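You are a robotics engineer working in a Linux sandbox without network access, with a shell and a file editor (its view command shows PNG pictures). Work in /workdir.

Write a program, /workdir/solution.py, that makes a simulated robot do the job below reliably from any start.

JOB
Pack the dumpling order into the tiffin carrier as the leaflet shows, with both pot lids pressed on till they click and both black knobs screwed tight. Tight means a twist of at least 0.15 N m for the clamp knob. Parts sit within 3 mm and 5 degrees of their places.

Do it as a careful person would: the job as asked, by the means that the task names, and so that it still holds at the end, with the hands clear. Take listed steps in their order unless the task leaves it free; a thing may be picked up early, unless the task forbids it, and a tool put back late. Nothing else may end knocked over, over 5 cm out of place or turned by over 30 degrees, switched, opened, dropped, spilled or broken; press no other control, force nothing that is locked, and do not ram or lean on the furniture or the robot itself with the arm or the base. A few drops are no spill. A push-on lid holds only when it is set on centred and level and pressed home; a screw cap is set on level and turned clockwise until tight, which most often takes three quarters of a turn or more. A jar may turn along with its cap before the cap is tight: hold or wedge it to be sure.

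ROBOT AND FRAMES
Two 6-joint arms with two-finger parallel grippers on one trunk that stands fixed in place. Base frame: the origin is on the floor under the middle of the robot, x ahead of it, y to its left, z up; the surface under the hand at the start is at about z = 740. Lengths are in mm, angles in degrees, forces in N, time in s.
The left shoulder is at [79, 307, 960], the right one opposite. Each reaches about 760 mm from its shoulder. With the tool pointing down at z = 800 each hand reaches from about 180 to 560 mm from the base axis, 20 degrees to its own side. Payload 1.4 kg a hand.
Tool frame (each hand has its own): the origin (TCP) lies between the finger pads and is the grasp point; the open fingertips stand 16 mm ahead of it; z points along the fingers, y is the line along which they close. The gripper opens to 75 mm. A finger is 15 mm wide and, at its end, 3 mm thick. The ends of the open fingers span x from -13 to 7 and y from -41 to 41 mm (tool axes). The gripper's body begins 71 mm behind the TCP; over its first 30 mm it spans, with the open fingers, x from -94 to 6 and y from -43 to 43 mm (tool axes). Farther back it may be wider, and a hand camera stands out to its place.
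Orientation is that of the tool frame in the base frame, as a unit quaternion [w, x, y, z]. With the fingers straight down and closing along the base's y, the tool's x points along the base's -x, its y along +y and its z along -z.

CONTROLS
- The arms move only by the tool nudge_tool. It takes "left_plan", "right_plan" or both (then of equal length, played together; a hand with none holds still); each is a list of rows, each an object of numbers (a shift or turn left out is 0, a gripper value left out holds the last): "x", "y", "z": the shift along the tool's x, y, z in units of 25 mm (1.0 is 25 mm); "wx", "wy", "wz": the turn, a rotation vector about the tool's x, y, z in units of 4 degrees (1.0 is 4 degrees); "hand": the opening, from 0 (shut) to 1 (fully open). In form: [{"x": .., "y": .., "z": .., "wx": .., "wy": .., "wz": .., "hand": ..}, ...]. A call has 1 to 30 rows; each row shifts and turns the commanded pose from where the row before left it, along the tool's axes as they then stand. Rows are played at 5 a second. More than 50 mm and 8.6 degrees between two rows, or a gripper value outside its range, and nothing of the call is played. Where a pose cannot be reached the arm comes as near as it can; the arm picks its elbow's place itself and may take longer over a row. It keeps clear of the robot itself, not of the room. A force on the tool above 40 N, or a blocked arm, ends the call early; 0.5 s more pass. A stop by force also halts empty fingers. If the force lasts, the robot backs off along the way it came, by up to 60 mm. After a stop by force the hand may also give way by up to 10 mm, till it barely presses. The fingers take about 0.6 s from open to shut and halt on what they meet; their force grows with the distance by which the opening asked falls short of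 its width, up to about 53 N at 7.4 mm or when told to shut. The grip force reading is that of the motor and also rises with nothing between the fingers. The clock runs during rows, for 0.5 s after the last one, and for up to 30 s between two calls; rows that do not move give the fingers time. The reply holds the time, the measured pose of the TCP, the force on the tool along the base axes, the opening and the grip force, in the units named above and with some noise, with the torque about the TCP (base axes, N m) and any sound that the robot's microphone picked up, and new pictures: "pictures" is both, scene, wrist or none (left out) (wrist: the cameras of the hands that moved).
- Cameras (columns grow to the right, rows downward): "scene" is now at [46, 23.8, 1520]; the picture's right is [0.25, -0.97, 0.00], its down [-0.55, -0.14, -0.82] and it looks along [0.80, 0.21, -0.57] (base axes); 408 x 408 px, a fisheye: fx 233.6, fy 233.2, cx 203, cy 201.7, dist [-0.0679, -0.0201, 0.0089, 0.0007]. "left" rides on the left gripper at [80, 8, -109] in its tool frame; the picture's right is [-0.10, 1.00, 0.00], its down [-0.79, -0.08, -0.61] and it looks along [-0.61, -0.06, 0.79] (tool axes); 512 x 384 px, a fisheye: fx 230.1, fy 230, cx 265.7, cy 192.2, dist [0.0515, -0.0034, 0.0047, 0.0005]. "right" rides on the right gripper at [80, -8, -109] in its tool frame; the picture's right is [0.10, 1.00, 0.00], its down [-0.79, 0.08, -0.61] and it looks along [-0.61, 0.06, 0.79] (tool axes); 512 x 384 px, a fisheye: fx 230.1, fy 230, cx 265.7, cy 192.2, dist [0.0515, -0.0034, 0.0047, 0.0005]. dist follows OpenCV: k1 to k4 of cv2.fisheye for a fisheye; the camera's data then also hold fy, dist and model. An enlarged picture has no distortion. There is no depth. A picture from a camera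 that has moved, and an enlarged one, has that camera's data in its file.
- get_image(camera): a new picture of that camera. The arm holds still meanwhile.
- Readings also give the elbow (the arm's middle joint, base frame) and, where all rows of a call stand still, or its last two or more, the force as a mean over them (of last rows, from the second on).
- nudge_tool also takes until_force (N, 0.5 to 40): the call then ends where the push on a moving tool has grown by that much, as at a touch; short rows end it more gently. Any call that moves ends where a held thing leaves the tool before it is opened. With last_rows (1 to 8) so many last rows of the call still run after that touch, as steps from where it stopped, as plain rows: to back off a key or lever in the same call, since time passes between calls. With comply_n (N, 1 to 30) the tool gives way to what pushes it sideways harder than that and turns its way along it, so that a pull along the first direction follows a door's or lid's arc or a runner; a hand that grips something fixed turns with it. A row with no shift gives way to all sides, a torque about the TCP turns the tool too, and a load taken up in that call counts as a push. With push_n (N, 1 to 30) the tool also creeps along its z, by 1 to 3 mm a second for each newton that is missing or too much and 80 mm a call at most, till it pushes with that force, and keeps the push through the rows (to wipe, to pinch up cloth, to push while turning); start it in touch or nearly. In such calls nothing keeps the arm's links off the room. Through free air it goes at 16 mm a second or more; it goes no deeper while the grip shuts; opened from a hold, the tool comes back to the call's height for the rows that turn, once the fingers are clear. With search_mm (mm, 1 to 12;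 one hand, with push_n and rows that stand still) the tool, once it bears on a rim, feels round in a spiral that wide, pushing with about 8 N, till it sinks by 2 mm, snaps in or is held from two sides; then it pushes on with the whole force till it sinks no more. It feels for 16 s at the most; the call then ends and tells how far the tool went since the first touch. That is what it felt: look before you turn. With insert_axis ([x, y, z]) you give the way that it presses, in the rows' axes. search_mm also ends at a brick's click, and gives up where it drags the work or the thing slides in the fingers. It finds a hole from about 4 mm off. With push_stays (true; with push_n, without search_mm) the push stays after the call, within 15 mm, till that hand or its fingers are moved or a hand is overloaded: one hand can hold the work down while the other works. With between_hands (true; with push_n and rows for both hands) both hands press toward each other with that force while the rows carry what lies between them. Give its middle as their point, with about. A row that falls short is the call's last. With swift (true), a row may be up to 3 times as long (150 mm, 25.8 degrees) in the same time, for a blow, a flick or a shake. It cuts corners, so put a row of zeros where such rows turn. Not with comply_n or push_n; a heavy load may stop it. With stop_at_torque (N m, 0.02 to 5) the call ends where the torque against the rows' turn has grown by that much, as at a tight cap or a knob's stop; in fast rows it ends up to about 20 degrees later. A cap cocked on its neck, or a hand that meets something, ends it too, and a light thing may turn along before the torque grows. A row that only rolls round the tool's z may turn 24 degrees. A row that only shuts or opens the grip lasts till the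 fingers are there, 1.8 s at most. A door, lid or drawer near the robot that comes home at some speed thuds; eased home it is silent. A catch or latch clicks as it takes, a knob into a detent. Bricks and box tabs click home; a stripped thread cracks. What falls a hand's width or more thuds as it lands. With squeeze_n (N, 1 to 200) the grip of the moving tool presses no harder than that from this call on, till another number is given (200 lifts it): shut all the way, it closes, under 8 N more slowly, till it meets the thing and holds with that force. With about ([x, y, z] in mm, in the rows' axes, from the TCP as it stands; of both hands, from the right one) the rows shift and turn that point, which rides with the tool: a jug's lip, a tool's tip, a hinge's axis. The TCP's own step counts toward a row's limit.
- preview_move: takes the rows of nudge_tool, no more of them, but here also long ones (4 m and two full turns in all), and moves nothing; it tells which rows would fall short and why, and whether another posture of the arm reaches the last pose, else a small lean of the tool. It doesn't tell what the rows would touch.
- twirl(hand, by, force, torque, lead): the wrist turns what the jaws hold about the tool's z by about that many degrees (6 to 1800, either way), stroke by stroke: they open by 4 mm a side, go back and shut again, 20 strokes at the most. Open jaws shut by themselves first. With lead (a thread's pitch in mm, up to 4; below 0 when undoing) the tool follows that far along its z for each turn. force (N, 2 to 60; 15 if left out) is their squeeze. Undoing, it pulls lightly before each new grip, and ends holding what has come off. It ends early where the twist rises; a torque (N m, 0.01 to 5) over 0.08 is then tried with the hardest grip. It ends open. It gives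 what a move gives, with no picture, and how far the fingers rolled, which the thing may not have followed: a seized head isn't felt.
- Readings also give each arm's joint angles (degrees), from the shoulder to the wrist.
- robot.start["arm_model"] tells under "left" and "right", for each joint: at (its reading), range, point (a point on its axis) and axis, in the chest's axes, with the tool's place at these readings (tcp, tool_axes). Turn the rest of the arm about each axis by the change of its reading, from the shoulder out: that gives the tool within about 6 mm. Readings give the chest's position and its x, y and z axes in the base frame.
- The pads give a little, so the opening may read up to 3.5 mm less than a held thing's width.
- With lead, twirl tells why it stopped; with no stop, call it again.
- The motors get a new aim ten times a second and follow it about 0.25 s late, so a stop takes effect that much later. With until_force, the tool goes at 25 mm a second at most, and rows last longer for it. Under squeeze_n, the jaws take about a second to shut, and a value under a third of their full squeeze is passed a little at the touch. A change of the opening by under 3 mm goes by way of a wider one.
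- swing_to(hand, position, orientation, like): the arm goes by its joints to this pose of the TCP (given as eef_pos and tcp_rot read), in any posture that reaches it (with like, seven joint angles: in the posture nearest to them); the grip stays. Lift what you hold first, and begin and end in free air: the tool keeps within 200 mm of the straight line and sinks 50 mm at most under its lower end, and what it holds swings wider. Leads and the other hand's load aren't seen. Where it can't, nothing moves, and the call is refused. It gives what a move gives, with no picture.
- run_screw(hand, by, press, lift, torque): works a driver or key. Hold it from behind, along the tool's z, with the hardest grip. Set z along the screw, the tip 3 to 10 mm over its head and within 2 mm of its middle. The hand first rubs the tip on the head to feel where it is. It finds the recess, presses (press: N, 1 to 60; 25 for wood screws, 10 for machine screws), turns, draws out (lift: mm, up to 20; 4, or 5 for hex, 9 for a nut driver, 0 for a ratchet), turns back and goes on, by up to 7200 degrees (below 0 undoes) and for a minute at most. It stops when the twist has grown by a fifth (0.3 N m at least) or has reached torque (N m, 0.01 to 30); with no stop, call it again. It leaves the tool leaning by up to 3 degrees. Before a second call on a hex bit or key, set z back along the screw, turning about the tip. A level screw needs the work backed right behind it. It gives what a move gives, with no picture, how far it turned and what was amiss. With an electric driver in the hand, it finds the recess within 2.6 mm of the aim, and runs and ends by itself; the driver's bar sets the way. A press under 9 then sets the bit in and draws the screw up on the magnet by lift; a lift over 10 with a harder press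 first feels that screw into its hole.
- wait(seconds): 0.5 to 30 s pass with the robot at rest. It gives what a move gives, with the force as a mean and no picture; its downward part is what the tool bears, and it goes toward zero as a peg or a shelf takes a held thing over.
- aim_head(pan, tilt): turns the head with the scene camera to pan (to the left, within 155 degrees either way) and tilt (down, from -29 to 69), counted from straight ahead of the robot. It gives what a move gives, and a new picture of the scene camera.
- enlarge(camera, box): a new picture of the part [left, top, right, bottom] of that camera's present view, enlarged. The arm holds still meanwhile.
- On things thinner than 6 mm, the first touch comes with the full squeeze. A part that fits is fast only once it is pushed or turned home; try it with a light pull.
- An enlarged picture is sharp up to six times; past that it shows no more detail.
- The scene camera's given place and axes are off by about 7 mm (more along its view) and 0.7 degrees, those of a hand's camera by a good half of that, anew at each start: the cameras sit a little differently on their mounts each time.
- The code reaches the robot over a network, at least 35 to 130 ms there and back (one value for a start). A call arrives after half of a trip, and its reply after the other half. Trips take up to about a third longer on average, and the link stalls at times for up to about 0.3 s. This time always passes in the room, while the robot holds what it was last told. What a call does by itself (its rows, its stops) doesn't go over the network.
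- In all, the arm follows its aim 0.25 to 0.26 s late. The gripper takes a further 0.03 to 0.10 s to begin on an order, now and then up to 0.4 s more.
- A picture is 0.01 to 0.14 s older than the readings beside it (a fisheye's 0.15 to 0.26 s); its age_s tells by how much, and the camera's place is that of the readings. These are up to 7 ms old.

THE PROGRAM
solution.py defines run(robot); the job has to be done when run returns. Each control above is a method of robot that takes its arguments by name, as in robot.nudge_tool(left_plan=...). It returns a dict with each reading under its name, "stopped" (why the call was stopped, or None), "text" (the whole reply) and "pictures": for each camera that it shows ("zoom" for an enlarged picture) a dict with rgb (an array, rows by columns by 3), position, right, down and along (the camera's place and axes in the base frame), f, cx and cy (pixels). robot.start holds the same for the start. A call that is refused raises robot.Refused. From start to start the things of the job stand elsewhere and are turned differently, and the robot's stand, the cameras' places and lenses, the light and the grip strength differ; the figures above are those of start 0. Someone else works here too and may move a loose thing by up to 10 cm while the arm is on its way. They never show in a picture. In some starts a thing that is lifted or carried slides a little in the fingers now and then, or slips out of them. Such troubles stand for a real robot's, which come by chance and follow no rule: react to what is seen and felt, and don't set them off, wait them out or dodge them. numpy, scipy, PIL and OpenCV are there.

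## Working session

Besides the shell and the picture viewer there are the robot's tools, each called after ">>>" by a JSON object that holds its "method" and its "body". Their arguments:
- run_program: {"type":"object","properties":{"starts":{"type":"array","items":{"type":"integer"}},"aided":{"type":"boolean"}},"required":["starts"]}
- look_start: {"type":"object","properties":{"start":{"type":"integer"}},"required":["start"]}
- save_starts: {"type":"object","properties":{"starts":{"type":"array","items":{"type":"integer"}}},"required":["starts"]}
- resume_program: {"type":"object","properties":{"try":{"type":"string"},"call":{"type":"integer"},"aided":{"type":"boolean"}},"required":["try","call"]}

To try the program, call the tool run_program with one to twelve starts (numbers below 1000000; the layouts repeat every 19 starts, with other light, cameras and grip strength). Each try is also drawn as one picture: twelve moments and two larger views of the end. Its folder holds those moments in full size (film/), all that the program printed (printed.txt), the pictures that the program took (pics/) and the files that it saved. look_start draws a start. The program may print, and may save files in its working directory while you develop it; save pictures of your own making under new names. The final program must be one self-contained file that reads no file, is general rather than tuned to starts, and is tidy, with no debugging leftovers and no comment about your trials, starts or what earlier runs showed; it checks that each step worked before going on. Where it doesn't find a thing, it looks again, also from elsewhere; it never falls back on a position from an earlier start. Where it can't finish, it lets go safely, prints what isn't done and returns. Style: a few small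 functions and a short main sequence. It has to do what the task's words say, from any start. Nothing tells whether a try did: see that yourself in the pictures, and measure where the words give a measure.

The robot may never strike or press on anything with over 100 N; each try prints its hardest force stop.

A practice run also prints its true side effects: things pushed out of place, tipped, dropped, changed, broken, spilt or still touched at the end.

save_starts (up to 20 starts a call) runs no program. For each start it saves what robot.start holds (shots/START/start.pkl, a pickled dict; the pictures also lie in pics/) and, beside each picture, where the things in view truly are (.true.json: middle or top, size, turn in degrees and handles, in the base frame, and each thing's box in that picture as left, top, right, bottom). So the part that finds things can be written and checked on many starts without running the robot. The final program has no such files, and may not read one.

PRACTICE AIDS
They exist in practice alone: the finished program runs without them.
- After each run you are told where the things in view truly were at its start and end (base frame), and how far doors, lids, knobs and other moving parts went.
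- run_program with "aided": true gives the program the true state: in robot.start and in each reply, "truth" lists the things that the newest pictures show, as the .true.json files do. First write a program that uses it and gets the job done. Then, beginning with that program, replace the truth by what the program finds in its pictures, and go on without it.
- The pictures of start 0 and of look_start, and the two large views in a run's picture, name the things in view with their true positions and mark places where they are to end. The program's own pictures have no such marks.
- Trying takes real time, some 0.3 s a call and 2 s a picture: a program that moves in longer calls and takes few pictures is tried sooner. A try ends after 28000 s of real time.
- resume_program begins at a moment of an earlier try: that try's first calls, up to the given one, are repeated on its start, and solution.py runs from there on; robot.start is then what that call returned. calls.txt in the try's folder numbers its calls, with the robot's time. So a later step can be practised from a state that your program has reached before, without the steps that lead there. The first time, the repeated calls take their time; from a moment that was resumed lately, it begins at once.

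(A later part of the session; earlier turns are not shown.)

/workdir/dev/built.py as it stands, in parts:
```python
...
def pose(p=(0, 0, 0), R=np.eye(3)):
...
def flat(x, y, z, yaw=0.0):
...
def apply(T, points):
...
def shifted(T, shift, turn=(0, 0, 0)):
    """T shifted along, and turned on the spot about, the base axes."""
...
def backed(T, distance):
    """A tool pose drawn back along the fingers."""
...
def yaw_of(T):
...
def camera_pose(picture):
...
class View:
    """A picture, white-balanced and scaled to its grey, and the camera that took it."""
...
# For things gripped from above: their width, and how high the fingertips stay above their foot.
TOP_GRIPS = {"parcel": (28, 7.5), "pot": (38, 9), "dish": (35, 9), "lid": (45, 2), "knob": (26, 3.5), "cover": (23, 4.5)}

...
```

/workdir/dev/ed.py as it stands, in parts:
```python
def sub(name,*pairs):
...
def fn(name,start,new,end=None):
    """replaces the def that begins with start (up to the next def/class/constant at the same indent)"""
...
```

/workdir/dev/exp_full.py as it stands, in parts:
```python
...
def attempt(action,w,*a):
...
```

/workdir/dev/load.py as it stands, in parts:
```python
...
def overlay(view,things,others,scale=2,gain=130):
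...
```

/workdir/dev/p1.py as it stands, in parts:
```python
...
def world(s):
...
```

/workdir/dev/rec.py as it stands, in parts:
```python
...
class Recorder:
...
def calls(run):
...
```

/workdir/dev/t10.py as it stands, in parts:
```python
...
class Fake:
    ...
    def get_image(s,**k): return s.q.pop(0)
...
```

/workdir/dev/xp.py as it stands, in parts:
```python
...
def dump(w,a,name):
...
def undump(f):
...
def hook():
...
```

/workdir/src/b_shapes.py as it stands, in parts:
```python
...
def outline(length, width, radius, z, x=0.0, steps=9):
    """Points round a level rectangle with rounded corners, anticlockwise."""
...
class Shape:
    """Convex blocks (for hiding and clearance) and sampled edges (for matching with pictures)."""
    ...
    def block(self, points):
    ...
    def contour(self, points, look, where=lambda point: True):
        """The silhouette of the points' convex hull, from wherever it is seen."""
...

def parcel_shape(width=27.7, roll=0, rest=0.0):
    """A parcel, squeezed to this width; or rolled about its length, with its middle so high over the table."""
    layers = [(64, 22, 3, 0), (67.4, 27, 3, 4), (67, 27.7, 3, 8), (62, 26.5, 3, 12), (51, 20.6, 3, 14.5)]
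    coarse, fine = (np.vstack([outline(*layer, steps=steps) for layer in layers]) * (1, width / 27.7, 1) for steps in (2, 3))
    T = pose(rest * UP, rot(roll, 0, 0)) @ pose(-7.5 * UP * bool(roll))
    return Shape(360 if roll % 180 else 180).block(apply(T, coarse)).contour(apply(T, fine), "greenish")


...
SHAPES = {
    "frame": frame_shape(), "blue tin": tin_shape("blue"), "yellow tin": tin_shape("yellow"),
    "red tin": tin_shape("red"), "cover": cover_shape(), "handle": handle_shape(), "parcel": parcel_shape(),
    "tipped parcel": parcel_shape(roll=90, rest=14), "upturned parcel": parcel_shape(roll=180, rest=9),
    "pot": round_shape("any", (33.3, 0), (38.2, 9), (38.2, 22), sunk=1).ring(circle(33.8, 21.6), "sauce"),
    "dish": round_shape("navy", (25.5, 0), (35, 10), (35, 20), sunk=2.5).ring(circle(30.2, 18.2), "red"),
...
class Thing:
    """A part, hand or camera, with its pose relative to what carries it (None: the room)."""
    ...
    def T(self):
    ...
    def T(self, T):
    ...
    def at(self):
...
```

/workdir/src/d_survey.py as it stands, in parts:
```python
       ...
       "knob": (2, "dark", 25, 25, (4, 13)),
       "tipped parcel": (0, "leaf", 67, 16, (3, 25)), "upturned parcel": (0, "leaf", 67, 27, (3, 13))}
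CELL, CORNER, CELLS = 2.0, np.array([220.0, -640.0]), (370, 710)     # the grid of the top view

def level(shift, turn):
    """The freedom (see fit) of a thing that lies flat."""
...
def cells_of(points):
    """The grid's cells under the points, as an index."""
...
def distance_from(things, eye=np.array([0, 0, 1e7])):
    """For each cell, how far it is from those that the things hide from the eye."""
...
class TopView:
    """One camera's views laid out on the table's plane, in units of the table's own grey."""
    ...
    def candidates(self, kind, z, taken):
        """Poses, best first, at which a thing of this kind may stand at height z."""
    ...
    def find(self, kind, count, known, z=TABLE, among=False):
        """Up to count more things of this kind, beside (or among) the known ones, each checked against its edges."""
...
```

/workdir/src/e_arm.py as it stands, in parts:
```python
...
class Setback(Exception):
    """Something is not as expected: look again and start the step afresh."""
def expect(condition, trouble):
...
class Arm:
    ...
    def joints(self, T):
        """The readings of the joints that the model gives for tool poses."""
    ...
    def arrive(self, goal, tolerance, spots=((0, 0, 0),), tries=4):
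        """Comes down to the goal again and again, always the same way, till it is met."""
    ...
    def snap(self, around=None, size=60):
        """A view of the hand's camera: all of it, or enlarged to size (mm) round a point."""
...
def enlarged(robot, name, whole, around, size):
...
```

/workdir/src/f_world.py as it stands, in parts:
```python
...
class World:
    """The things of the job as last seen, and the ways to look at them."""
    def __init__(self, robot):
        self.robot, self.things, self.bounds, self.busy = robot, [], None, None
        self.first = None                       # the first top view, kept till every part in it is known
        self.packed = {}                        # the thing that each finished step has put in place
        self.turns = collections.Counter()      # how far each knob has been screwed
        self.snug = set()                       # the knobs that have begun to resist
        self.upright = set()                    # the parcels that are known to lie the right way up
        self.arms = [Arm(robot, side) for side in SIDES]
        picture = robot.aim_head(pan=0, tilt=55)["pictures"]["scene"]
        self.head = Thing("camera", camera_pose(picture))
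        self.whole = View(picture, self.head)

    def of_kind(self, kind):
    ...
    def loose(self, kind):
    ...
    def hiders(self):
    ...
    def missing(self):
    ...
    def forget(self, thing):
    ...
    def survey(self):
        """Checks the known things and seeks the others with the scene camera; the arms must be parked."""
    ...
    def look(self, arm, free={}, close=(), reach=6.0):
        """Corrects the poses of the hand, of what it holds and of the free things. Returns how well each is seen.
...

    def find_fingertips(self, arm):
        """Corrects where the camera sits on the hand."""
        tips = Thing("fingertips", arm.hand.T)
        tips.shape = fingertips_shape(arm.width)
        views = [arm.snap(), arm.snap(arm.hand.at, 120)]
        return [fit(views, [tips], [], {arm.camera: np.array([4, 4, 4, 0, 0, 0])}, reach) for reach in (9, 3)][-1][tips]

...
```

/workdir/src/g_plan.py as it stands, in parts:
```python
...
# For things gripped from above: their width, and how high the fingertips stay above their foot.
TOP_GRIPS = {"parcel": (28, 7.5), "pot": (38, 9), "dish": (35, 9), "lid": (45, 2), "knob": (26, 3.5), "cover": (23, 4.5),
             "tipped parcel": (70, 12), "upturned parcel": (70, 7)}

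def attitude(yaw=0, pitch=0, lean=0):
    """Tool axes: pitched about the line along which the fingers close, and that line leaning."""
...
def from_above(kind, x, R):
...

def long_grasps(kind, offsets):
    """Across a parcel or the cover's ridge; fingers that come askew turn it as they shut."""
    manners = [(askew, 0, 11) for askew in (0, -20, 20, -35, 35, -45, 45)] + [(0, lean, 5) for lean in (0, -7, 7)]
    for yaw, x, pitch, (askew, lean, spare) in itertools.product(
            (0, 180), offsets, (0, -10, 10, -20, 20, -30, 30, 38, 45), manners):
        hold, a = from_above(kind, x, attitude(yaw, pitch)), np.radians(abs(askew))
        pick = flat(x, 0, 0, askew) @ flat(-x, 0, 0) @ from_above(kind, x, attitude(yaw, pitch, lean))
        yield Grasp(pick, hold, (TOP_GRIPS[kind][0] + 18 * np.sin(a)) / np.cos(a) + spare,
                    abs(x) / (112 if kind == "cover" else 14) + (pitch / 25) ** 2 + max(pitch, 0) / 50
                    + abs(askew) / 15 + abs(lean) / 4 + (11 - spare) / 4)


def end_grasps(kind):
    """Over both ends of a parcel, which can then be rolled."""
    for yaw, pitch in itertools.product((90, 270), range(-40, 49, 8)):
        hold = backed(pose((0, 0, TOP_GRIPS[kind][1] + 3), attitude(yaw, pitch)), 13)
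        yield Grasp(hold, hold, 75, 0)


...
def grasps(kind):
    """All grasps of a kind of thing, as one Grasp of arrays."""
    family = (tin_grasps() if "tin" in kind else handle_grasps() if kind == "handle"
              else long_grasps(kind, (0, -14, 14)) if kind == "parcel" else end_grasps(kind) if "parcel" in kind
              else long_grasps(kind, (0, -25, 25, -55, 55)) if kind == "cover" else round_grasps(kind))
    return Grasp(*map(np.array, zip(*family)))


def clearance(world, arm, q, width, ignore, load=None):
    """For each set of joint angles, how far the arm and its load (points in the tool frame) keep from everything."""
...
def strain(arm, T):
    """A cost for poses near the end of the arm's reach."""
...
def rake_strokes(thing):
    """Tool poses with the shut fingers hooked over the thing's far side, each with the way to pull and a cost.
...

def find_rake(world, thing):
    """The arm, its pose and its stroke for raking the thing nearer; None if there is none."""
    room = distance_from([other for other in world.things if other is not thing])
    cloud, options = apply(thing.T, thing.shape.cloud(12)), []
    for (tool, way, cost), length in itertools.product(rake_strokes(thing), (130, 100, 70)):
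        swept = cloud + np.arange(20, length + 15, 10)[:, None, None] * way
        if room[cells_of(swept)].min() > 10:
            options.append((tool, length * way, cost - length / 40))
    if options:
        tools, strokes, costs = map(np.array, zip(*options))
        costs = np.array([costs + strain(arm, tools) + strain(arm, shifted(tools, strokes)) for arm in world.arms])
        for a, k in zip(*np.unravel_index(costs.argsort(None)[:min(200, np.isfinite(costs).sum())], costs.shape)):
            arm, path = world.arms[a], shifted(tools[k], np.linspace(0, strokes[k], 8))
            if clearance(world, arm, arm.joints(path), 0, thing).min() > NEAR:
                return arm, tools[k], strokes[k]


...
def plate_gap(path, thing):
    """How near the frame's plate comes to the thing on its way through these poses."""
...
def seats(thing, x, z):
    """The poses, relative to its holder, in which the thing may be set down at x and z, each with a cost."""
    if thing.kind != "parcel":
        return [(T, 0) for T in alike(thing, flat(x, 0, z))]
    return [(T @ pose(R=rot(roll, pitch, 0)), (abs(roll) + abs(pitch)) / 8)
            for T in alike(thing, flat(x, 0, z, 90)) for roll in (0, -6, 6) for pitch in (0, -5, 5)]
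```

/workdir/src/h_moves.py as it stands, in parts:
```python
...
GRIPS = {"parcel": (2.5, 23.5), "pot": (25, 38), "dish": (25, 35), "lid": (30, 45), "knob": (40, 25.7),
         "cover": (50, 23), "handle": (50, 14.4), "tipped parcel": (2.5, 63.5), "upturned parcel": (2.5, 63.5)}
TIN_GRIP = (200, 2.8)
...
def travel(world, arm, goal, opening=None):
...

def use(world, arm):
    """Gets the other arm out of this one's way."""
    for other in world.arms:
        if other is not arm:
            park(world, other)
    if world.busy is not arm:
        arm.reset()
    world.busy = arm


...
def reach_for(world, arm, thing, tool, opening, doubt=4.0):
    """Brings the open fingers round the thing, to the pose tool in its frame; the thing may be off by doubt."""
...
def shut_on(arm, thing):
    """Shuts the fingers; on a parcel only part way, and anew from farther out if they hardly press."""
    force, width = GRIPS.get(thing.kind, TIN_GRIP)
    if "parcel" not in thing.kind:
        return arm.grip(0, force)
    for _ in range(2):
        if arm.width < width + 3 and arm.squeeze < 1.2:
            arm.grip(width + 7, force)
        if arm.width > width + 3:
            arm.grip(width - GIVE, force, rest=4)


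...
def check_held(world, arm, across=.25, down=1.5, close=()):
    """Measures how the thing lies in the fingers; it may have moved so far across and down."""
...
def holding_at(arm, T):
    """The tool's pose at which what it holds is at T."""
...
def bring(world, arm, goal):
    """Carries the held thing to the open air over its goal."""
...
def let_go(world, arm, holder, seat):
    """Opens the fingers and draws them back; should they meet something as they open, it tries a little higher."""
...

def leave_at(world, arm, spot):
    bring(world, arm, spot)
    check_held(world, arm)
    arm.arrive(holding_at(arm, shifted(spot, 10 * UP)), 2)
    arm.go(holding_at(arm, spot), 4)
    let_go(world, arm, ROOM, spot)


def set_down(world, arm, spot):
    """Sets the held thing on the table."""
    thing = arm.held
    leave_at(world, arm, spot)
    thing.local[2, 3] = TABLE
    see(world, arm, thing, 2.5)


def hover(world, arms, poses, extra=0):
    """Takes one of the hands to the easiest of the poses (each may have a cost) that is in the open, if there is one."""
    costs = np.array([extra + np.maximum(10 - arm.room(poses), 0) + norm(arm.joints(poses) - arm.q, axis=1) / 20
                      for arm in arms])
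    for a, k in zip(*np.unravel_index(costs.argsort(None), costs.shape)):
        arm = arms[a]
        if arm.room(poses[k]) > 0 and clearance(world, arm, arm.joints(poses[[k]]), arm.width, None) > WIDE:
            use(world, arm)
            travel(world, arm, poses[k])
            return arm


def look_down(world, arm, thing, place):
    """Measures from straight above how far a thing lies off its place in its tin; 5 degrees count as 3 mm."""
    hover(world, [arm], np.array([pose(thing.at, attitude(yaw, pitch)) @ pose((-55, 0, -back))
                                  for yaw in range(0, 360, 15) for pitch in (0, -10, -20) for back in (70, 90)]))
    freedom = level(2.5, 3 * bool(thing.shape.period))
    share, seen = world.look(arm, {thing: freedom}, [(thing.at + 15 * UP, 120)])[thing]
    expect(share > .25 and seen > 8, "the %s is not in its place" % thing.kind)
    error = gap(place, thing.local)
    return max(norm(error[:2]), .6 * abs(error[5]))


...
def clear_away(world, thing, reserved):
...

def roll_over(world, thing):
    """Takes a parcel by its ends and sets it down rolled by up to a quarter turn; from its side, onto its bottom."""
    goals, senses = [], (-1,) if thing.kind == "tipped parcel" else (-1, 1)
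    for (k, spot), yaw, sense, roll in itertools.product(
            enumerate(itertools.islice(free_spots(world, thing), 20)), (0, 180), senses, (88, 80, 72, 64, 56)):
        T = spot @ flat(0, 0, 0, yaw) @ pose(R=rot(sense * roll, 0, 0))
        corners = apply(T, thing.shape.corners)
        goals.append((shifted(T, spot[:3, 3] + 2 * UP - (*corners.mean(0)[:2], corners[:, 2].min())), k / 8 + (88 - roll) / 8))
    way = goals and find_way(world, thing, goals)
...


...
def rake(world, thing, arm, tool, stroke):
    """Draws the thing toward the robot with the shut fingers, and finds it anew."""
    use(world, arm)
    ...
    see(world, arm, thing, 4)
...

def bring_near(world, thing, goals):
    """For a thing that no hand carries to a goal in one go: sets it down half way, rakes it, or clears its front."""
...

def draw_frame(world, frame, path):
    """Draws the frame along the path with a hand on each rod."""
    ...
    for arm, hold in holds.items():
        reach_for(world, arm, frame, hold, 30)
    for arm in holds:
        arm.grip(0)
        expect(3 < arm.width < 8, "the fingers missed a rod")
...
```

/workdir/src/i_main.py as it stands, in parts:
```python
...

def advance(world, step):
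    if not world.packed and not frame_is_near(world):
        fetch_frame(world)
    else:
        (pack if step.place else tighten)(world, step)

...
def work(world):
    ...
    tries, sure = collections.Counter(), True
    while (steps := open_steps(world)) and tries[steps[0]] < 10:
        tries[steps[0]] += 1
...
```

View /workdir/pics/a.png

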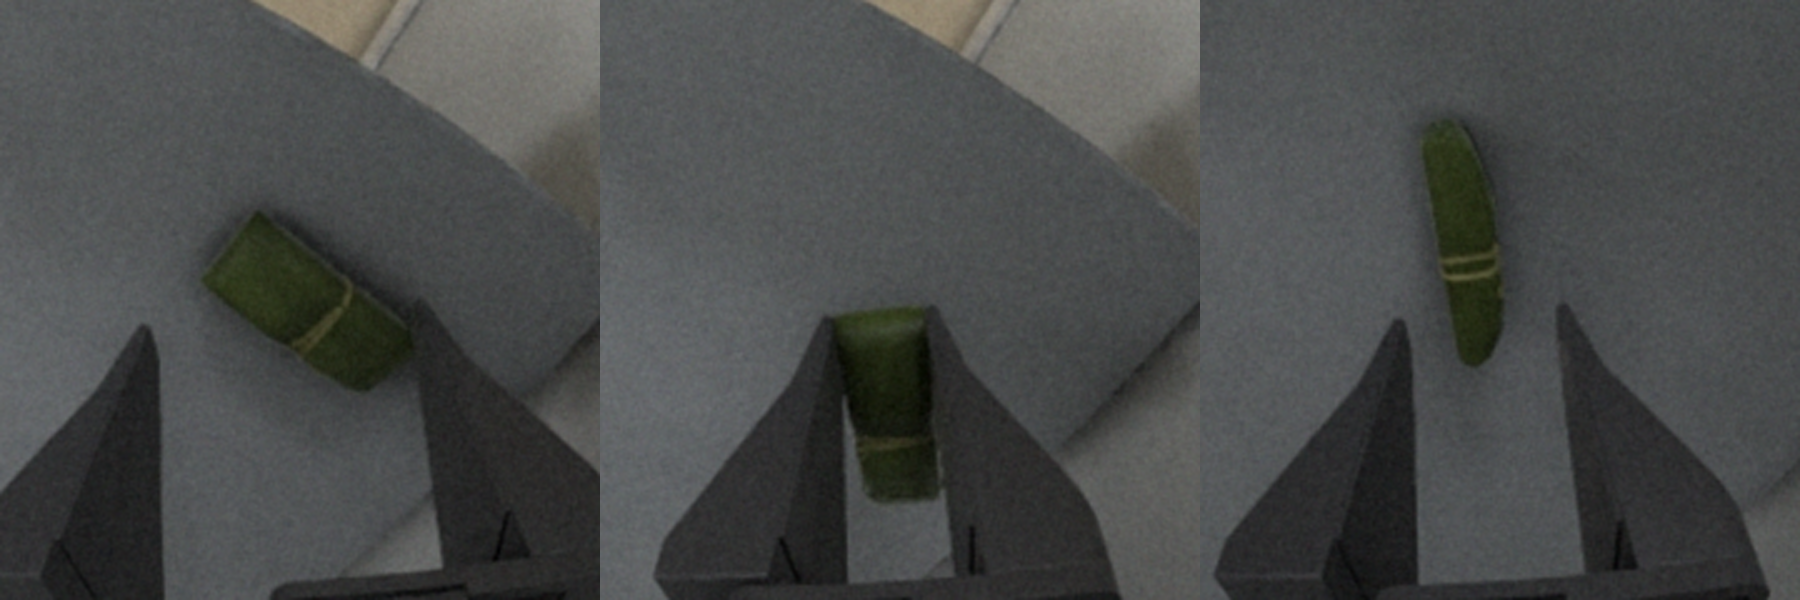

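```bash
cd /workdir/dev; cat ed.py; export OMP_NUM_THREADS=1 OPENBLAS_NUM_THREADS=1; cp -r ../src ../src_bak10; python3 - <<'E'
from ed import *
fn('b','def parcel_shape','''def parcel_shape(width=27.7, lie=np.eye(4), period=180):
    """A parcel, squeezed to this width."""
    layers = [(64, 22, 3, 0), (67.4, 27, 3, 4), (67, 27.7, 3, 8), (62, 26.5, 3, 12), (51, 20.6, 3, 14.5)]
    coarse, fine = (np.vstack([outline(*layer, steps=steps) for layer in layers]) * (1, width / 27.7, 1) for steps in (2, 3))
    return Shape(period).block(apply(lie, coarse)).contour(apply(lie, fine), "greenish")
''')
sub('b','''    "tipped parcel": parcel_shape(roll=90, rest=14), "upturned parcel": parcel_shape(roll=180, rest=9),
''','''    "tipped parcel": parcel_shape(lie=pose((0, 7.5, 14), rot(90, 0, 0)), period=360),      # its bottom faces y
''')
sub('d',''',
       "tipped parcel": (0, "leaf", 67, 16, (3, 25)), "upturned parcel": (0, "leaf", 67, 27, (3, 13))}''',''', "tipped parcel": (0, "leaf", 67, 16, (3, 25))}''')
sub('g','''"cover": (23, 4.5),
             "tipped parcel": (70, 12), "upturned parcel": (70, 7)}''','''"cover": (23, 4.5)}''',
'''def long_grasps(kind, offsets):
    """Across a parcel or the cover's ridge; fingers that come askew turn it as they shut."""''','''def long_grasps(kind, offsets):
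    """Across a parcel or the cover's ridge; fingers that come askew turn it as they shut, unless they meet its end."""''',
'''        hold, a = from_above(kind, x, attitude(yaw, pitch)), np.radians(abs(askew))
''','''        if kind == "parcel" and x and abs(askew) > 20:
            continue
        hold, a = from_above(kind, x, attitude(yaw, pitch)), np.radians(abs(askew))
''',
''' else end_grasps(kind) if "parcel" in kind
''','''
''')
fn('g','def end_grasps','')
fn('g','def find_rake','''def easiest_stroke(world, thing, options):
    """Of poses for the shut fingers, each with a stroke and a cost: the arm, the pose and the stroke that go best."""
    tools, strokes, costs = map(np.array, zip(*options))
    costs = np.array([costs + strain(arm, tools) + strain(arm, shifted(tools, strokes)) for arm in world.arms])
    for a, k in zip(*np.unravel_index(costs.argsort(None)[:min(200, np.isfinite(costs).sum())], costs.shape)):
        arm, path = world.arms[a], shifted(tools[k], np.linspace(0, strokes[k], 8))
        if clearance(world, arm, arm.joints(path), 0, thing).min() > NEAR:
            return arm, tools[k], strokes[k]


def find_rake(world, thing):
    """The arm, its pose and its stroke for raking the thing nearer; None if there is none."""
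    room = distance_from([other for other in world.things if other is not thing])
    cloud, options = apply(thing.T, thing.shape.cloud(12)), []
    for (tool, way, cost), length in itertools.product(rake_strokes(thing), (130, 100, 70)):
        swept = cloud + np.arange(20, length + 15, 10)[:, None, None] * way
        if room[cells_of(swept)].min() > 10:
            options.append((tool, length * way, cost - length / 40))
    return options and easiest_stroke(world, thing, options)


def find_topple(world, thing):
    """The same for pushing a parcel that lies on its side over, high up on its domed top."""
    return easiest_stroke(world, thing, [
        (backed(thing.T @ pose((x, -25, 21), attitude(yaw, pitch) @ rot(0, 0, roll)), 16), 38 * thing.T[:3, 1],
         abs(x) / 10 + pitch / 20)
        for x in (0, -15, 15) for yaw in range(0, 360, 15) for pitch in (0, 15, 30, 45) for roll in (0, -90, 90)])
''')
sub('h',''', "tipped parcel": (2.5, 63.5), "upturned parcel": (2.5, 63.5)}''','}',
'''    if "parcel" not in thing.kind:''','''    if thing.kind != "parcel":''',
'''    use(world, arm)
    reach_for(world, arm, thing, grasp.pick, grasp.opening)
    tool =''','''    use(world, arm)
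    world.upright.discard(thing)
    reach_for(world, arm, thing, grasp.pick, grasp.opening)
    tool =''')
fn('h','def leave_at','')
fn('h','def set_down','''def set_down(world, arm, spot):
    """Sets the held thing on the table."""
    thing = arm.held
    bring(world, arm, spot)
    check_held(world, arm)
    arm.arrive(holding_at(arm, shifted(spot, 10 * UP)), 2)
    arm.go(holding_at(arm, spot), 4)
    let_go(world, arm, ROOM, spot)
    thing.local[2, 3] = TABLE
    see(world, arm, thing, 2.5)
    world.upright.add(thing)
''')
fn('h','def hover','''def hover(world, arms, thing):
    """Takes one of the hands to where its camera looks straight down on the thing, if one gets there."""
    poses = np.array([pose(thing.at, attitude(yaw, pitch)) @ pose((-55, 0, -back))
                      for yaw in range(0, 360, 15) for pitch in (0, -10, -20) for back in (70, 90)])
    costs = np.array([np.maximum(10 - arm.room(poses), 0) + norm(arm.joints(poses) - arm.q, axis=1) / 20 for arm in arms])
    for a, k in zip(*np.unravel_index(costs.argsort(None), costs.shape)):
        arm = arms[a]
        if arm.room(poses[k]) > 0 and clearance(world, arm, arm.joints(poses[[k]]), arm.width, None) > WIDE:
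            use(world, arm)
            travel(world, arm, poses[k])
            return arm
''')
sub('h','''    hover(world, [arm], np.array([pose(thing.at, attitude(yaw, pitch)) @ pose((-55, 0, -back))
                                  for yaw in range(0, 360, 15) for pitch in (0, -10, -20) for back in (70, 90)]))
''','''    hover(world, [arm], thing)
''')
fn('h','def roll_over','')
sub('h','''def bring_near(''','''def set_upright(world, thing):
    """Looks down on a parcel that may have tipped; if it lies on its side, pushes it over onto its bottom."""
    if arm := hover(world, world.arms, thing):
        world.look(arm)
        world.tell_lie(thing, [arm.snap(), arm.snap(thing.at, 130)])
        if thing.kind != "parcel":
            way = find_topple(world, thing)
            expect(way, "no hand can push the parcel over")
            return rake(world, thing, *way)
    thing.kind, thing.shape = "parcel", SHAPES["parcel"]
    world.upright.add(thing)


def bring_near(''',
'''    """Draws the thing toward the robot with the shut fingers, and finds it anew."""''','''    """Moves the thing with a stroke of the shut fingers, and finds it anew."""''')
sub('f','''    def find_fingertips(''','''    def tell_lie(self, parcel, views):
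        """Finds out whether a parcel lies on its bottom or on one of its sides."""
        others, rated = [other for other in self.hiders() if other is not parcel], []
        for (kind, yaw), y in itertools.product((("parcel", 0), ("tipped parcel", 0), ("tipped parcel", 180)), (0, -7, 7)):
            guess = Thing(kind, parcel.T @ flat(0, y, 0, yaw))
            for reach in (12, 5):
                share, _ = fit(views, [guess], others + [guess], {guess: level(8, 8)}, reach)[guess]
            rated.append((share + .05 * (kind == "parcel"), guess))
        share, best = max(rated, key=lambda pair: pair[0])
        if share < .4:
            self.forget(parcel)
            raise Setback("the parcel is not where it was")
        parcel.kind, parcel.shape, parcel.T = best.kind, best.shape, best.T

    def find_fingertips(''')
sub('i','''def advance(world, step):
    if not world.packed''','''def advance(world, step):
    for parcel in world.loose("parcel"):
        if parcel not in world.upright and parcel.at[2] < TABLE + 1:
            return set_upright(world, parcel)
    if not world.packed''','tries[steps[0]] < 10','tries[steps[0]] < 14')
E
grep -n "upturned\|leave_at\|roll_over\|end_grasps" ../src/*.py; grep -n -A22 "^class Thing" ../src/b_shapes.py; cat f1.py | head -30; ls ../runs/043_start120
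```

```text
def sub(name,*pairs):
    import glob
    p=glob.glob('/workdir/src/%s*'%name)[0] if len(name)<3 else '/workdir/dev/'+name
    s=open(p).read()
    for a,b in zip(pairs[::2],pairs[1::2]):
        assert s.count(a)==1,(name,s.count(a),a[:80])
        s=s.replace(a,b)
    open(p,'w').write(s)
def fn(name,start,new,end=None):
    """replaces the def that begins with start (up to the next def/class/constant at the same indent)"""
    import glob,re
    p=glob.glob('/workdir/src/%s*'%name)[0]; s=open(p).read()
    assert s.count(start)==1,(name,s.count(start),start)
    a=s.index(start); ind=len(start)-len(start.lstrip())
    m=re.compile(r'\n\n+ {0,%d}\S'%ind).search(s,a); b=m.start() if m else len(s.rstrip())
    s=s[:a]+new.strip('\n')+s[b:] if new.strip() else s[:a].rstrip('\n')+s[b:]
    open(p,'w').write(s)
186:class Thing:
187-    """A part, hand or camera, with its pose relative to what carries it (None: the room)."""
188-    margin = 0.7                        # how far round it edges count as hidden
189-
190-    def __init__(self, kind, T, parent=None):
191-        self.kind, self.shape, self.parent, self.local = kind, SHAPES.get(kind), None, T
192-        self.attach(parent)
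193-
194-    @property
195-    def T(self):
196-        return self.parent.T @ self.local if self.parent else self.local
197-
198-    @T.setter
199-    def T(self, T):
200-        T = inv(self.parent.T) @ T if self.parent else T
201-        self.local = pose(T[:3, 3], rot(rotvec(T)))
202-
203-    @property
204-    def at(self):
205-        return self.T[:3, 3]
206-
207-    def attach(self, parent):
208-        T = self.T
from load import *
from vs import pics
class R: pass
def setup(run,side):
    k=int(run.split('start')[1]); r=R(); r.start=pickle.load(open(f'/workdir/shots/{k}/start.pkl','rb')); a=Arm(r,side)
    P={p[0]:p for p in pics(run)}; mount=a.camera.local.copy()
    def pic(n): return {**P[n][2],'rgb':cv2.imread(P[n][3])[...,::-1].copy()}
    n=min(n for n in P if n>0 and P[n][1]==side); a.hand.T=camera_pose(pic(n))@inv(mount)
    tips=Thing('fingertips',a.hand.T); tips.shape=fingertips_shape(75); views=[View(pic(n),a.camera),View(pic(min(m for m in P if m>n)),a.camera)]
    sh=[fit(views,[tips],[],{a.camera:np.array([4,4,4,0,0,0])},reach) for reach in (9,3)][-1][tips]
    print(run,'camera shift',gap(mount,a.camera.local)[:3],sh)
    return a,mount,pic,from_truth(json.load(open(f'/workdir/shots/{k}/pics/000_scene.true.json'))['things'])
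def place(a,mount,pic,things,n,near,guess=None):
    read=camera_pose(pic(n))@inv(mount); v=View(pic(n),a.camera); best=None; a.hand.shape=hand_shape(39)
    t=min(things,key=lambda t:norm(t.at[:2]-near))
    for d in itertools.product((-12,0,12),(-12,0,12),(0,-14,14)):
        a.hand.T=shifted(read,np.array(d))
        for reach in (10,4): sh=fit([v],things,things+[a.hand],{a.hand:np.array([10,10,10,3,3,3.])},reach)
        s=agreement(sh)
        if best is None or s>best[0]: best=(s,a.hand.T,sh[t])
    a.hand.T=best[1]; rel=inv(t.T)@a.hand.T; g=backed(rel,-26)
    print(n,'agree %.2f'%best[0],'parcel %.2f'%best[2][0],'read',read[:3,3],'true-read',gap(read,best[1]),'| grasp point',g[:3,3],'tilt %.0f'%(180-tilt_of(g)))
    return overlay(v,things,things+[a.hand],1)
if __name__=='__main__':
    ims=[]
    for run,ns,near in (('039_start120',(251,332,434),(489,445)),('041_start120',None,(489,445))):
        a,m,pic,T=setup(run,'left'); T=[t for t in T if t.kind=='parcel' and t.at[1]>100]
        for n in ns or [p[0] for p in pics(run) if p[1]=='left'][-3:-2]: ims.append(place(a,m,pic,T,n,near))
    cv2.imwrite('/workdir/pics/a.png',np.vstack([np.hstack(ims[:2]),np.hstack(ims[2:])])[...,::-1])
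    print(from_above('parcel',0,attitude(0,0))[:3,3],from_above('parcel',0,attitude(0,10))[:3,3])
0018_attempt_get_ready.jpg
0018_attempt_get_ready.look
0020_attempt_get_ready.jpg
0020_attempt_get_ready.look
0027_attempt_get_ready.jpg
0027_attempt_get_ready.look
0029_attempt_get_ready.jpg
0029_attempt_get_ready.look
0033_experiment_photos.jpg
0033_experiment_photos.look
0036_up_photo0.look
0038_experiment_photos.jpg
0038_experiment_photos.look
0041_up_photo1.look
0043_experiment_photos.jpg
0043_experiment_photos.look
0046_up_photo2.look
0049_reach_for_see.jpg
0049_reach_for_see.look
0052_reach_for_see.jpg
0052_reach_for_see.look
0058_pick_up_check_held.jpg
0058_pick_up_check_held.look
0060_leave_at_check_held.jpg
0060_leave_at_check_held.look
0068_experiment_photos.jpg
0068_experiment_photos.look
0071_side_photo0.look
0073_experiment_photos.jpg
0073_experiment_photos.look
0076_side_photo1.look
0078_experiment_photos.jpg
0078_experiment_photos.look
0081_side_photo2.look
0085_reach_for_see.jpg
0085_reach_for_see.look
calls.pkl
calls.txt
film
film.png
log.txt
pics
printed.txt
ready.pkl
solution.py
```

```bash
cd /workdir/dev; export OMP_NUM_THREADS=1 OPENBLAS_NUM_THREADS=1; python3 - <<'E'
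from ed import *
sub('h','''def draw_frame(''','''def check_way(world, frame, path):
    """Something may have been moved into the frame's way meanwhile; two false alarms are the most that count."""
    top = TopView([enlarged(world.robot, "scene", world.whole, path[len(path) // 2][:3, 3], 460)], world.bounds)
    near = [thing for thing in world.things if thing is not frame and plate_gap(path, thing) < 110]
    for kind in {thing.kind for thing in near}:
        near += top.find(kind, 1, world.hiders())
    if world.alarms < 2 and any(plate_gap(path, thing) < min(4, plate_gap(path[:1], thing) - 8) for thing in near):
        world.alarms += 1
        raise Setback("something lies in the frame's way")


def draw_frame(''','''        reach_for(world, arm, frame, hold, 30)
''','''        reach_for(world, arm, frame, hold, 30)
    check_way(world, frame, path)
''')
sub('f','''        self.arms = [''','''        self.alarms = 0                         # how often the frame's way seemed blocked at the last moment
        self.arms = [''')
E
cat > f4.py <<'E'
from load import *
from vs import pics
import glob,time
class W(World):
    def __init__(s,things,parts): s.things,s.parts=things,parts
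    def hiders(s): return s.things+s.parts
def rate(views,parcel,others):
    out={}
    for (kind, yaw), y in itertools.product((("parcel", 0), ("tipped parcel", 0), ("tipped parcel", 180)), (0, -7, 7)):
        guess = Thing(kind, parcel.T @ flat(0, y, 0, yaw))
        for reach in (12, 5): share, n = fit(views, [guess], others + [guess], {guess: level(8, 8)}, reach)[guess]
        if share>=out.get((kind,yaw),(0,))[0]: out[kind,yaw]=(share,guess)
    return out
if __name__=='__main__':
    ims=[]
    for f in sorted(glob.glob('/workdir/runs/043*/*photo1.look')):
        v,T,H,hand=undump(f); t=T[-1]; o=[h for h in H if h is not t]; t0=time.time(); r=rate(v[:2],t,o); print(f[14:],['%.2f'%x[0] for x in r.values()],'%.1f s'%(time.time()-t0))
    for n in ('481','514','547','580'):
        for f in glob.glob('/workdir/runs/039_start133/pics/%s_left.png'%n):
            p={**json.load(open(f[:-4]+'.json')),'rgb':cv2.imread(f)[...,::-1].copy()}; v=View(p,Thing('camera',camera_pose(p)))
            c=TopView([v],(380,520)); 
            for dz in (-8,-4,0,4,8):
                v.camera.T=shifted(camera_pose(p),dz*UP); c=TopView([v],(380,520)); t=Thing('parcel',next(c.candidates('tipped parcel',TABLE,np.zeros(CELLS,bool))))
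                r=rate([v],t,[]); print(n,dz,t.at,['%.2f'%x[0] for x in r.values()])
            b=max(r.values(),key=lambda x:x[0])[1]; ims.append(overlay(v,[b],[b],2)[100:500,330:730])
    cv2.imwrite('/workdir/pics/a.png',np.hstack(ims)[...,::-1])
E
python3 f4.py
```

```text
043_start120/0041_up_photo1.look ['0.93', '0.44', '0.36'] 0.3 s
043_start120/0076_side_photo1.look ['0.90', '0.38', '0.41'] 0.4 s
043_start133/0041_up_photo1.look ['0.90', '0.39', '0.36'] 0.5 s
043_start133/0075_side_photo1.look ['0.77', '0.45', '0.46'] 0.4 s
043_start135/0041_up_photo1.look ['0.93', '0.35', '0.39'] 0.4 s
043_start138/0041_up_photo1.look ['0.94', '0.39', '0.38'] 0.3 s
481 -8 [726.66 157.58 740.  ] ['0.80', '0.66', '0.53']
481 -4 [734.7  155.42 740.  ] ['0.72', '0.63', '0.54']
481 0 [742.73 151.43 740.  ] ['0.67', '0.56', '0.49']
481 4 [750.76 145.61 740.  ] ['0.60', '0.51', '0.46']
481 8 [758.79 141.62 740.  ] ['0.56', '0.51', '0.50']
514 -8 [728.27 159.63 740.  ] ['0.77', '0.47', '0.62']
514 -4 [734.49 155.64 740.  ] ['0.68', '0.40', '0.54']
514 0 [742.53 151.65 740.  ] ['0.65', '0.47', '0.48']
514 4 [750.56 147.66 740.  ] ['0.60', '0.41', '0.46']
514 8 [758.6  143.67 740.  ] ['0.52', '0.41', '0.45']
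547 -8 [724.68 157.83 740.  ] ['0.79', '0.50', '0.50']
547 -4 [734.53 153.84 740.  ] ['0.80', '0.43', '0.43']
547 0 [742.57 149.84 740.  ] ['0.62', '0.41', '0.35']
547 4 [750.6  145.85 740.  ] ['0.62', '0.41', '0.40']
547 8 [758.64 141.85 740.  ] ['0.56', '0.39', '0.46']
580 -8 [726.59 159.49 740.  ] ['0.84', '0.51', '0.51']
580 -4 [734.63 155.5  740.  ] ['0.73', '0.42', '0.53']
580 0 [742.66 151.51 740.  ] ['0.60', '0.46', '0.44']
580 4 [750.7  147.53 740.  ] ['0.56', '0.41', '0.42']
580 8 [756.89 143.54 740.  ] ['0.54', '0.42', '0.42']
```

```bash
cd /workdir/dev; export OMP_NUM_THREADS=1 OPENBLAS_NUM_THREADS=1; sed -i "s/t=Thing('parcel',next(c.candidates('tipped parcel',TABLE,np.zeros(CELLS,bool))))/t=Thing('parcel',min(c.candidates('tipped parcel',TABLE,norm(c.xy-v.camera.at[:2],axis=-1)>170),key=lambda T:norm(T[:3,3]-v.camera.at)))/; s#glob.glob('/workdir/runs/043\*/\*photo1.look')#[]#" f4.py; python3 f4.py
```

```text
481 -8 [463.03 304.85 740.  ] ['0.13', '0.36', '0.36']
481 -4 [464.93 306.71 740.  ] ['0.15', '0.38', '0.42']
481 0 [468.66 304.91 740.  ] ['0.32', '0.37', '0.43']
481 4 [472.4  304.94 740.  ] ['0.32', '0.35', '0.43']
481 8 [474.32 304.96 740.  ] ['0.33', '0.35', '0.44']
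514 -8 [463.02 304.97 740.  ] ['0.11', '0.29', '0.33']
514 -4 [464.92 305.   740.  ] ['0.12', '0.33', '0.37']
514 0 [468.65 305.02 740.  ] ['0.30', '0.37', '0.39']
514 4 [472.39 305.05 740.  ] ['0.32', '0.39', '0.41']
514 8 [474.31 306.91 740.  ] ['0.32', '0.34', '0.41']
547 -8 [463.12 304.96 740.  ] ['0.25', '0.37', '0.35']
547 -4 [465.01 304.99 740.  ] ['0.12', '0.38', '0.40']
547 0 [468.74 305.01 740.  ] ['0.30', '0.40', '0.41']
547 4 [472.48 305.04 740.  ] ['0.32', '0.41', '0.43']
547 8 [474.39 306.89 740.  ] ['0.33', '0.44', '0.47']
580 -8 [463.06 304.89 740.  ] ['0.30', '0.32', '0.33']
580 -4 [483.18 314.03 740.  ] ['0.30', '0.60', '0.72']
580 0 [468.69 304.94 740.  ] ['0.30', '0.40', '0.41']
580 4 [472.43 304.97 740.  ] ['0.32', '0.33', '0.38']
580 8 [474.35 306.83 740.  ] ['0.32', '0.33', '0.38']
```

View /workdir/pics/a.png

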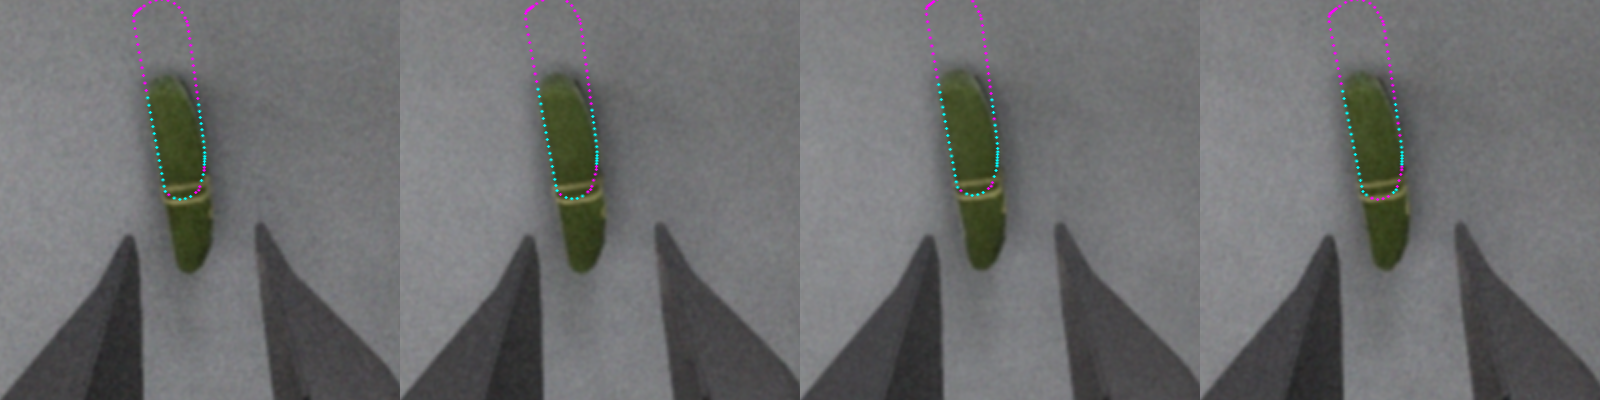

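```bash
cd /workdir/dev; export OMP_NUM_THREADS=1 OPENBLAS_NUM_THREADS=1; python3 - <<'E'
from ed import *
sub('f','''        for (kind, yaw), y in itertools.product((("parcel", 0), ("tipped parcel", 0), ("tipped parcel", 180)), (0, -7, 7)):
            guess = Thing(kind, parcel.T @ flat(0, y, 0, yaw))
''','''        for (kind, yaw), x, y in itertools.product(
                (("parcel", 0), ("tipped parcel", 0), ("tipped parcel", 180)), (0, -14, 14), (0, -7, 7)):
            guess = Thing(kind, parcel.T @ flat(x, y, 0, yaw))
''')
sub('f4.py','''(kind, yaw), y in itertools.product((("parcel", 0), ("tipped parcel", 0), ("tipped parcel", 180)), (0, -7, 7)):''','''(kind, yaw),x, y in itertools.product((("parcel", 0), ("tipped parcel", 0), ("tipped parcel", 180)),(0,-14,14), (0, -7, 7)):''','flat(0, y, 0, yaw)','flat(x, y, 0, yaw)','(-8,-4,0,4,8)','(-12,-8,-4,0,4,8,-4)')
E
python3 f4.py
```

```text
481 -12 [479.27 308.45 740.  ] ['0.41', '0.47', '0.47']
481 -8 [463.03 304.85 740.  ] ['0.27', '0.36', '0.36']
481 -4 [464.93 306.71 740.  ] ['0.28', '0.38', '0.42']
481 0 [468.66 304.91 740.  ] ['0.32', '0.40', '0.78']
481 4 [472.4  304.94 740.  ] ['0.32', '0.66', '0.78']
481 8 [474.32 304.96 740.  ] ['0.33', '0.63', '0.86']
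481 -4 [464.93 306.71 740.  ] ['0.28', '0.38', '0.42']
514 -12 [479.25 308.57 740.  ] ['0.41', '0.42', '0.49']
514 -8 [463.02 304.97 740.  ] ['0.27', '0.29', '0.33']
514 -4 [464.92 305.   740.  ] ['0.28', '0.33', '0.37']
514 0 [468.65 305.02 740.  ] ['0.30', '0.37', '0.78']
514 4 [472.39 305.05 740.  ] ['0.32', '0.39', '0.76']
514 8 [474.31 306.91 740.  ] ['0.32', '0.61', '0.78']
514 -4 [464.92 305.   740.  ] ['0.28', '0.33', '0.37']
547 -12 [479.34 308.56 740.  ] ['0.40', '0.38', '0.48']
547 -8 [463.12 304.96 740.  ] ['0.25', '0.37', '0.35']
547 -4 [465.01 304.99 740.  ] ['0.28', '0.38', '0.40']
547 0 [468.74 305.01 740.  ] ['0.30', '0.58', '0.73']
547 4 [472.48 305.04 740.  ] ['0.32', '0.62', '0.74']
547 8 [474.39 306.89 740.  ] ['0.33', '0.62', '0.73']
547 -4 [465.01 304.99 740.  ] ['0.28', '0.38', '0.40']
580 -12 [479.3  308.48 740.  ] ['0.41', '0.43', '0.43']
580 -8 [463.06 304.89 740.  ] ['0.30', '0.33', '0.33']
580 -4 [483.18 314.03 740.  ] ['0.30', '0.62', '0.72']
580 0 [468.69 304.94 740.  ] ['0.30', '0.40', '0.41']
580 4 [472.43 304.97 740.  ] ['0.32', '0.43', '0.78']
580 8 [474.35 306.83 740.  ] ['0.32', '0.63', '0.78']
580 -4 [483.18 314.03 740.  ] ['0.30', '0.62', '0.72']
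```

View /workdir/pics/a.png

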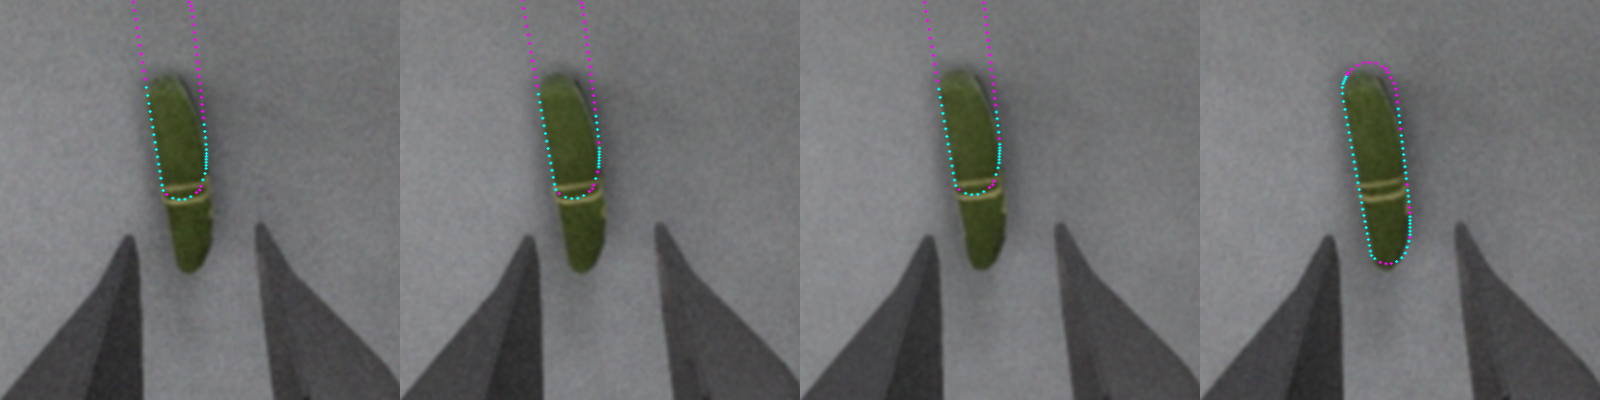

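```bash
cd /workdir/dev; cat stub.py; cat rec.py | head -50; cat exp_full.py; cat > exp.py <<'E'
hook()
import traceback
def tru(w):
    T=[x for x in w.robot.get_image(camera='scene').get('truth') or [] if 'leaf' in x['name'] and x['centre'][2]<760]
    print('! truth',[(x['centre'],x['yaw'],x['tilt']) for x in T])
def experiment(robot):
    pics={s:robot.get_image(camera=s)['pictures'][s] for s in SIDES}
    robot.start.setdefault('pictures',{}); robot.start['pictures']={**robot.start['pictures'],**pics}
    w=World(Recorder(robot)); tl=World.tell_lie
    def tl2(w,t,views):
        w.views=views; dump(w,w.busy,'lie'); tl(w,t,views); print('! lie',t.kind,fmt([*t.at,yaw_of(t.T)]))
    World.tell_lie=tl2
    f0=TopView.find
    TopView.find=lambda s,kind,*a,**k:[] if kind in('blue tin','yellow tin','frame') or k.get('among') else f0(s,kind,*a,**k)
    KIT['parcel']=(2,*KIT['parcel'][1:])
    attempt(get_ready,w); w.upright=set(); tru(w)
    print('! things',[(t.kind,fmt(t.at[:2])) for t in w.things if 'parcel' in t.kind],w.missing())
    w.things+=[Thing('frame',flat(430,0,TABLE,90))]; w.things+=[Thing(k,w.things[-1].T@flat(0,0,PLATE+i*TIN_HEIGHT),w.things[-1]) for i,k in enumerate(('blue tin','yellow tin'))]
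    try:
        if len(w.of_kind('parcel'))<2: w.survey()
        for _ in range(4):
            L=[t for t in w.loose('parcel') if t not in w.upright]
            if not L: break
            attempt(set_upright,w,min(L,key=lambda t:t.at[0])) or attempt(clear_hands,w); tru(w)
        t=min(w.loose('parcel'),key=lambda t:t.at[0]); print('! aside',clear_away(w,t,[Thing('parcel',t.T)]))
    except Exception: print('!',traceback.format_exc()[-600:])
    attempt(clear_hands,w)
E
grep -o "carrier frame middle [^;]*" ../runs/039_start133/*.txt | head; python3 - <<'E'
import json
print(open('/workdir/runs/039_start133/calls.txt').read().split('\n')[385:392])
E
```

```text
import os; os.environ['OMP_NUM_THREADS']='1'; os.environ['OPENBLAS_NUM_THREADS']='1'
import sys; sys.path.insert(0,'/workdir/dev')
import load,traceback
exec(compile(open('/workdir/dev/exp.py').read(),'/workdir/dev/exp.py','exec'),load.__dict__)
def run(robot):
    try: load.experiment(robot)
    except Exception:
        t=traceback.format_exc(); load.print(t) if hasattr(load,'print') else 0; print('CRASH',t[-300:])
"""development only: records calls, saves overlays and checkpoints"""
import os,pickle,time,copy
class Recorder:
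    def __init__(s,robot,n=0): s._r=robot; s.start=robot.start; s.Refused=robot.Refused; s.n=n; s.f=open('calls.pkl','wb'); s.t=robot.start.get('time',0)
    def __getattr__(s,name):
        if name.startswith('__'): raise AttributeError(name)
        def f(**k):
            t0=time.time(); r=getattr(s._r,name)(**k); s.n+=1; s.t=r.get('time',s.t)
            pickle.dump((s.n,name,k,{a:b for a,b in r.items() if a!='pictures'},time.time()-t0),s.f); s.f.flush()
            if r.get('stopped'): print('   [%d] stopped:'%s.n,r['stopped'][:110])
            if 'sound' in r['text'].lower() or 'heard' in r['text'].lower(): print('   [%d]'%s.n,[l for l in r['text'].split('\n') if 'sound' in l.lower() or 'heard' in l.lower()])
            return r
        return f
    def __getstate__(s): return {'n':s.n}
    def __setstate__(s,d): s.__dict__.update(d)
def calls(run):
    out=[]
    with open(glob.glob(f'/workdir/runs/{run}*/calls.pkl')[0],'rb') as f:
        while True:
            try: out.append(pickle.load(f))
            except EOFError: return out
def checkpoint(world,name):
    v=world.__dict__.pop('views',None)
    pickle.dump(world,open(name+".pkl","wb")); world.views=v; pass
def restore(robot,run,name):
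    w=pickle.load(open(glob.glob(f'/workdir/runs/{run}*/{name}.pkl')[0],'rb')); R=Recorder(robot,w.robot.n); w.robot=R
    for t in w.things: t.shape=SHAPES[t.kind]
    for a in w.arms: a.robot=R; a.parts[0].shape,a.parts[1].shape=FOREARM_SHAPE,WRIST_SHAPE
    return w
def shot(world,name,views=None,things=None):
    ims=[overlay(v,things or world.things,world.hiders(),1) for v in (views or world.views)]
    H=max(i.shape[0] for i in ims); ims=[np.pad(i,((0,H-i.shape[0]),(0,0),(0,0))) for i in ims]
    cv2.imwrite('%04d_%s.jpg'%(world.robot.n,name),np.hstack(ims)[...,::-1],[1,90])
hook()
import traceback
def attempt(action,w,*a):
    try: action(w,*a); return True
    except Exception as e:
        print('Setback [%d]'%w.robot.n,repr(e)[:110],[f.name for f in traceback.extract_tb(e.__traceback__) if f.name not in('h','expect','attempt','advance')][-3:])
        w.setbacks=getattr(w,'setbacks',0)+1
        if w.setbacks>12: raise RuntimeError('too many setbacks')
        return False
def finish(w):
    try: work(w)
    except Exception: print('!',traceback.format_exc()[-500:])
    w.setbacks=0; attempt(clear_hands,w); print('! open',[LEAFLET.index(s) for s in open_steps(w)]); final(w)
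def experiment(robot):
    w=World(Recorder(robot)); attempt(get_ready,w); checkpoint(w,'ready'); finish(w)
['386 671.9 s nudge_tool', '387 672.9 s nudge_tool', '388 678.4 s nudge_tool', '389 679.2 s swing_to', '390 680.0 s swing_to', '391 680.1 s enlarge', '392 680.2 s enlarge']
```

```bash
cd /workdir/dev; sed -i "/w.things+=\[Thing('frame'/d" exp.py
```

```text
(no output)
```

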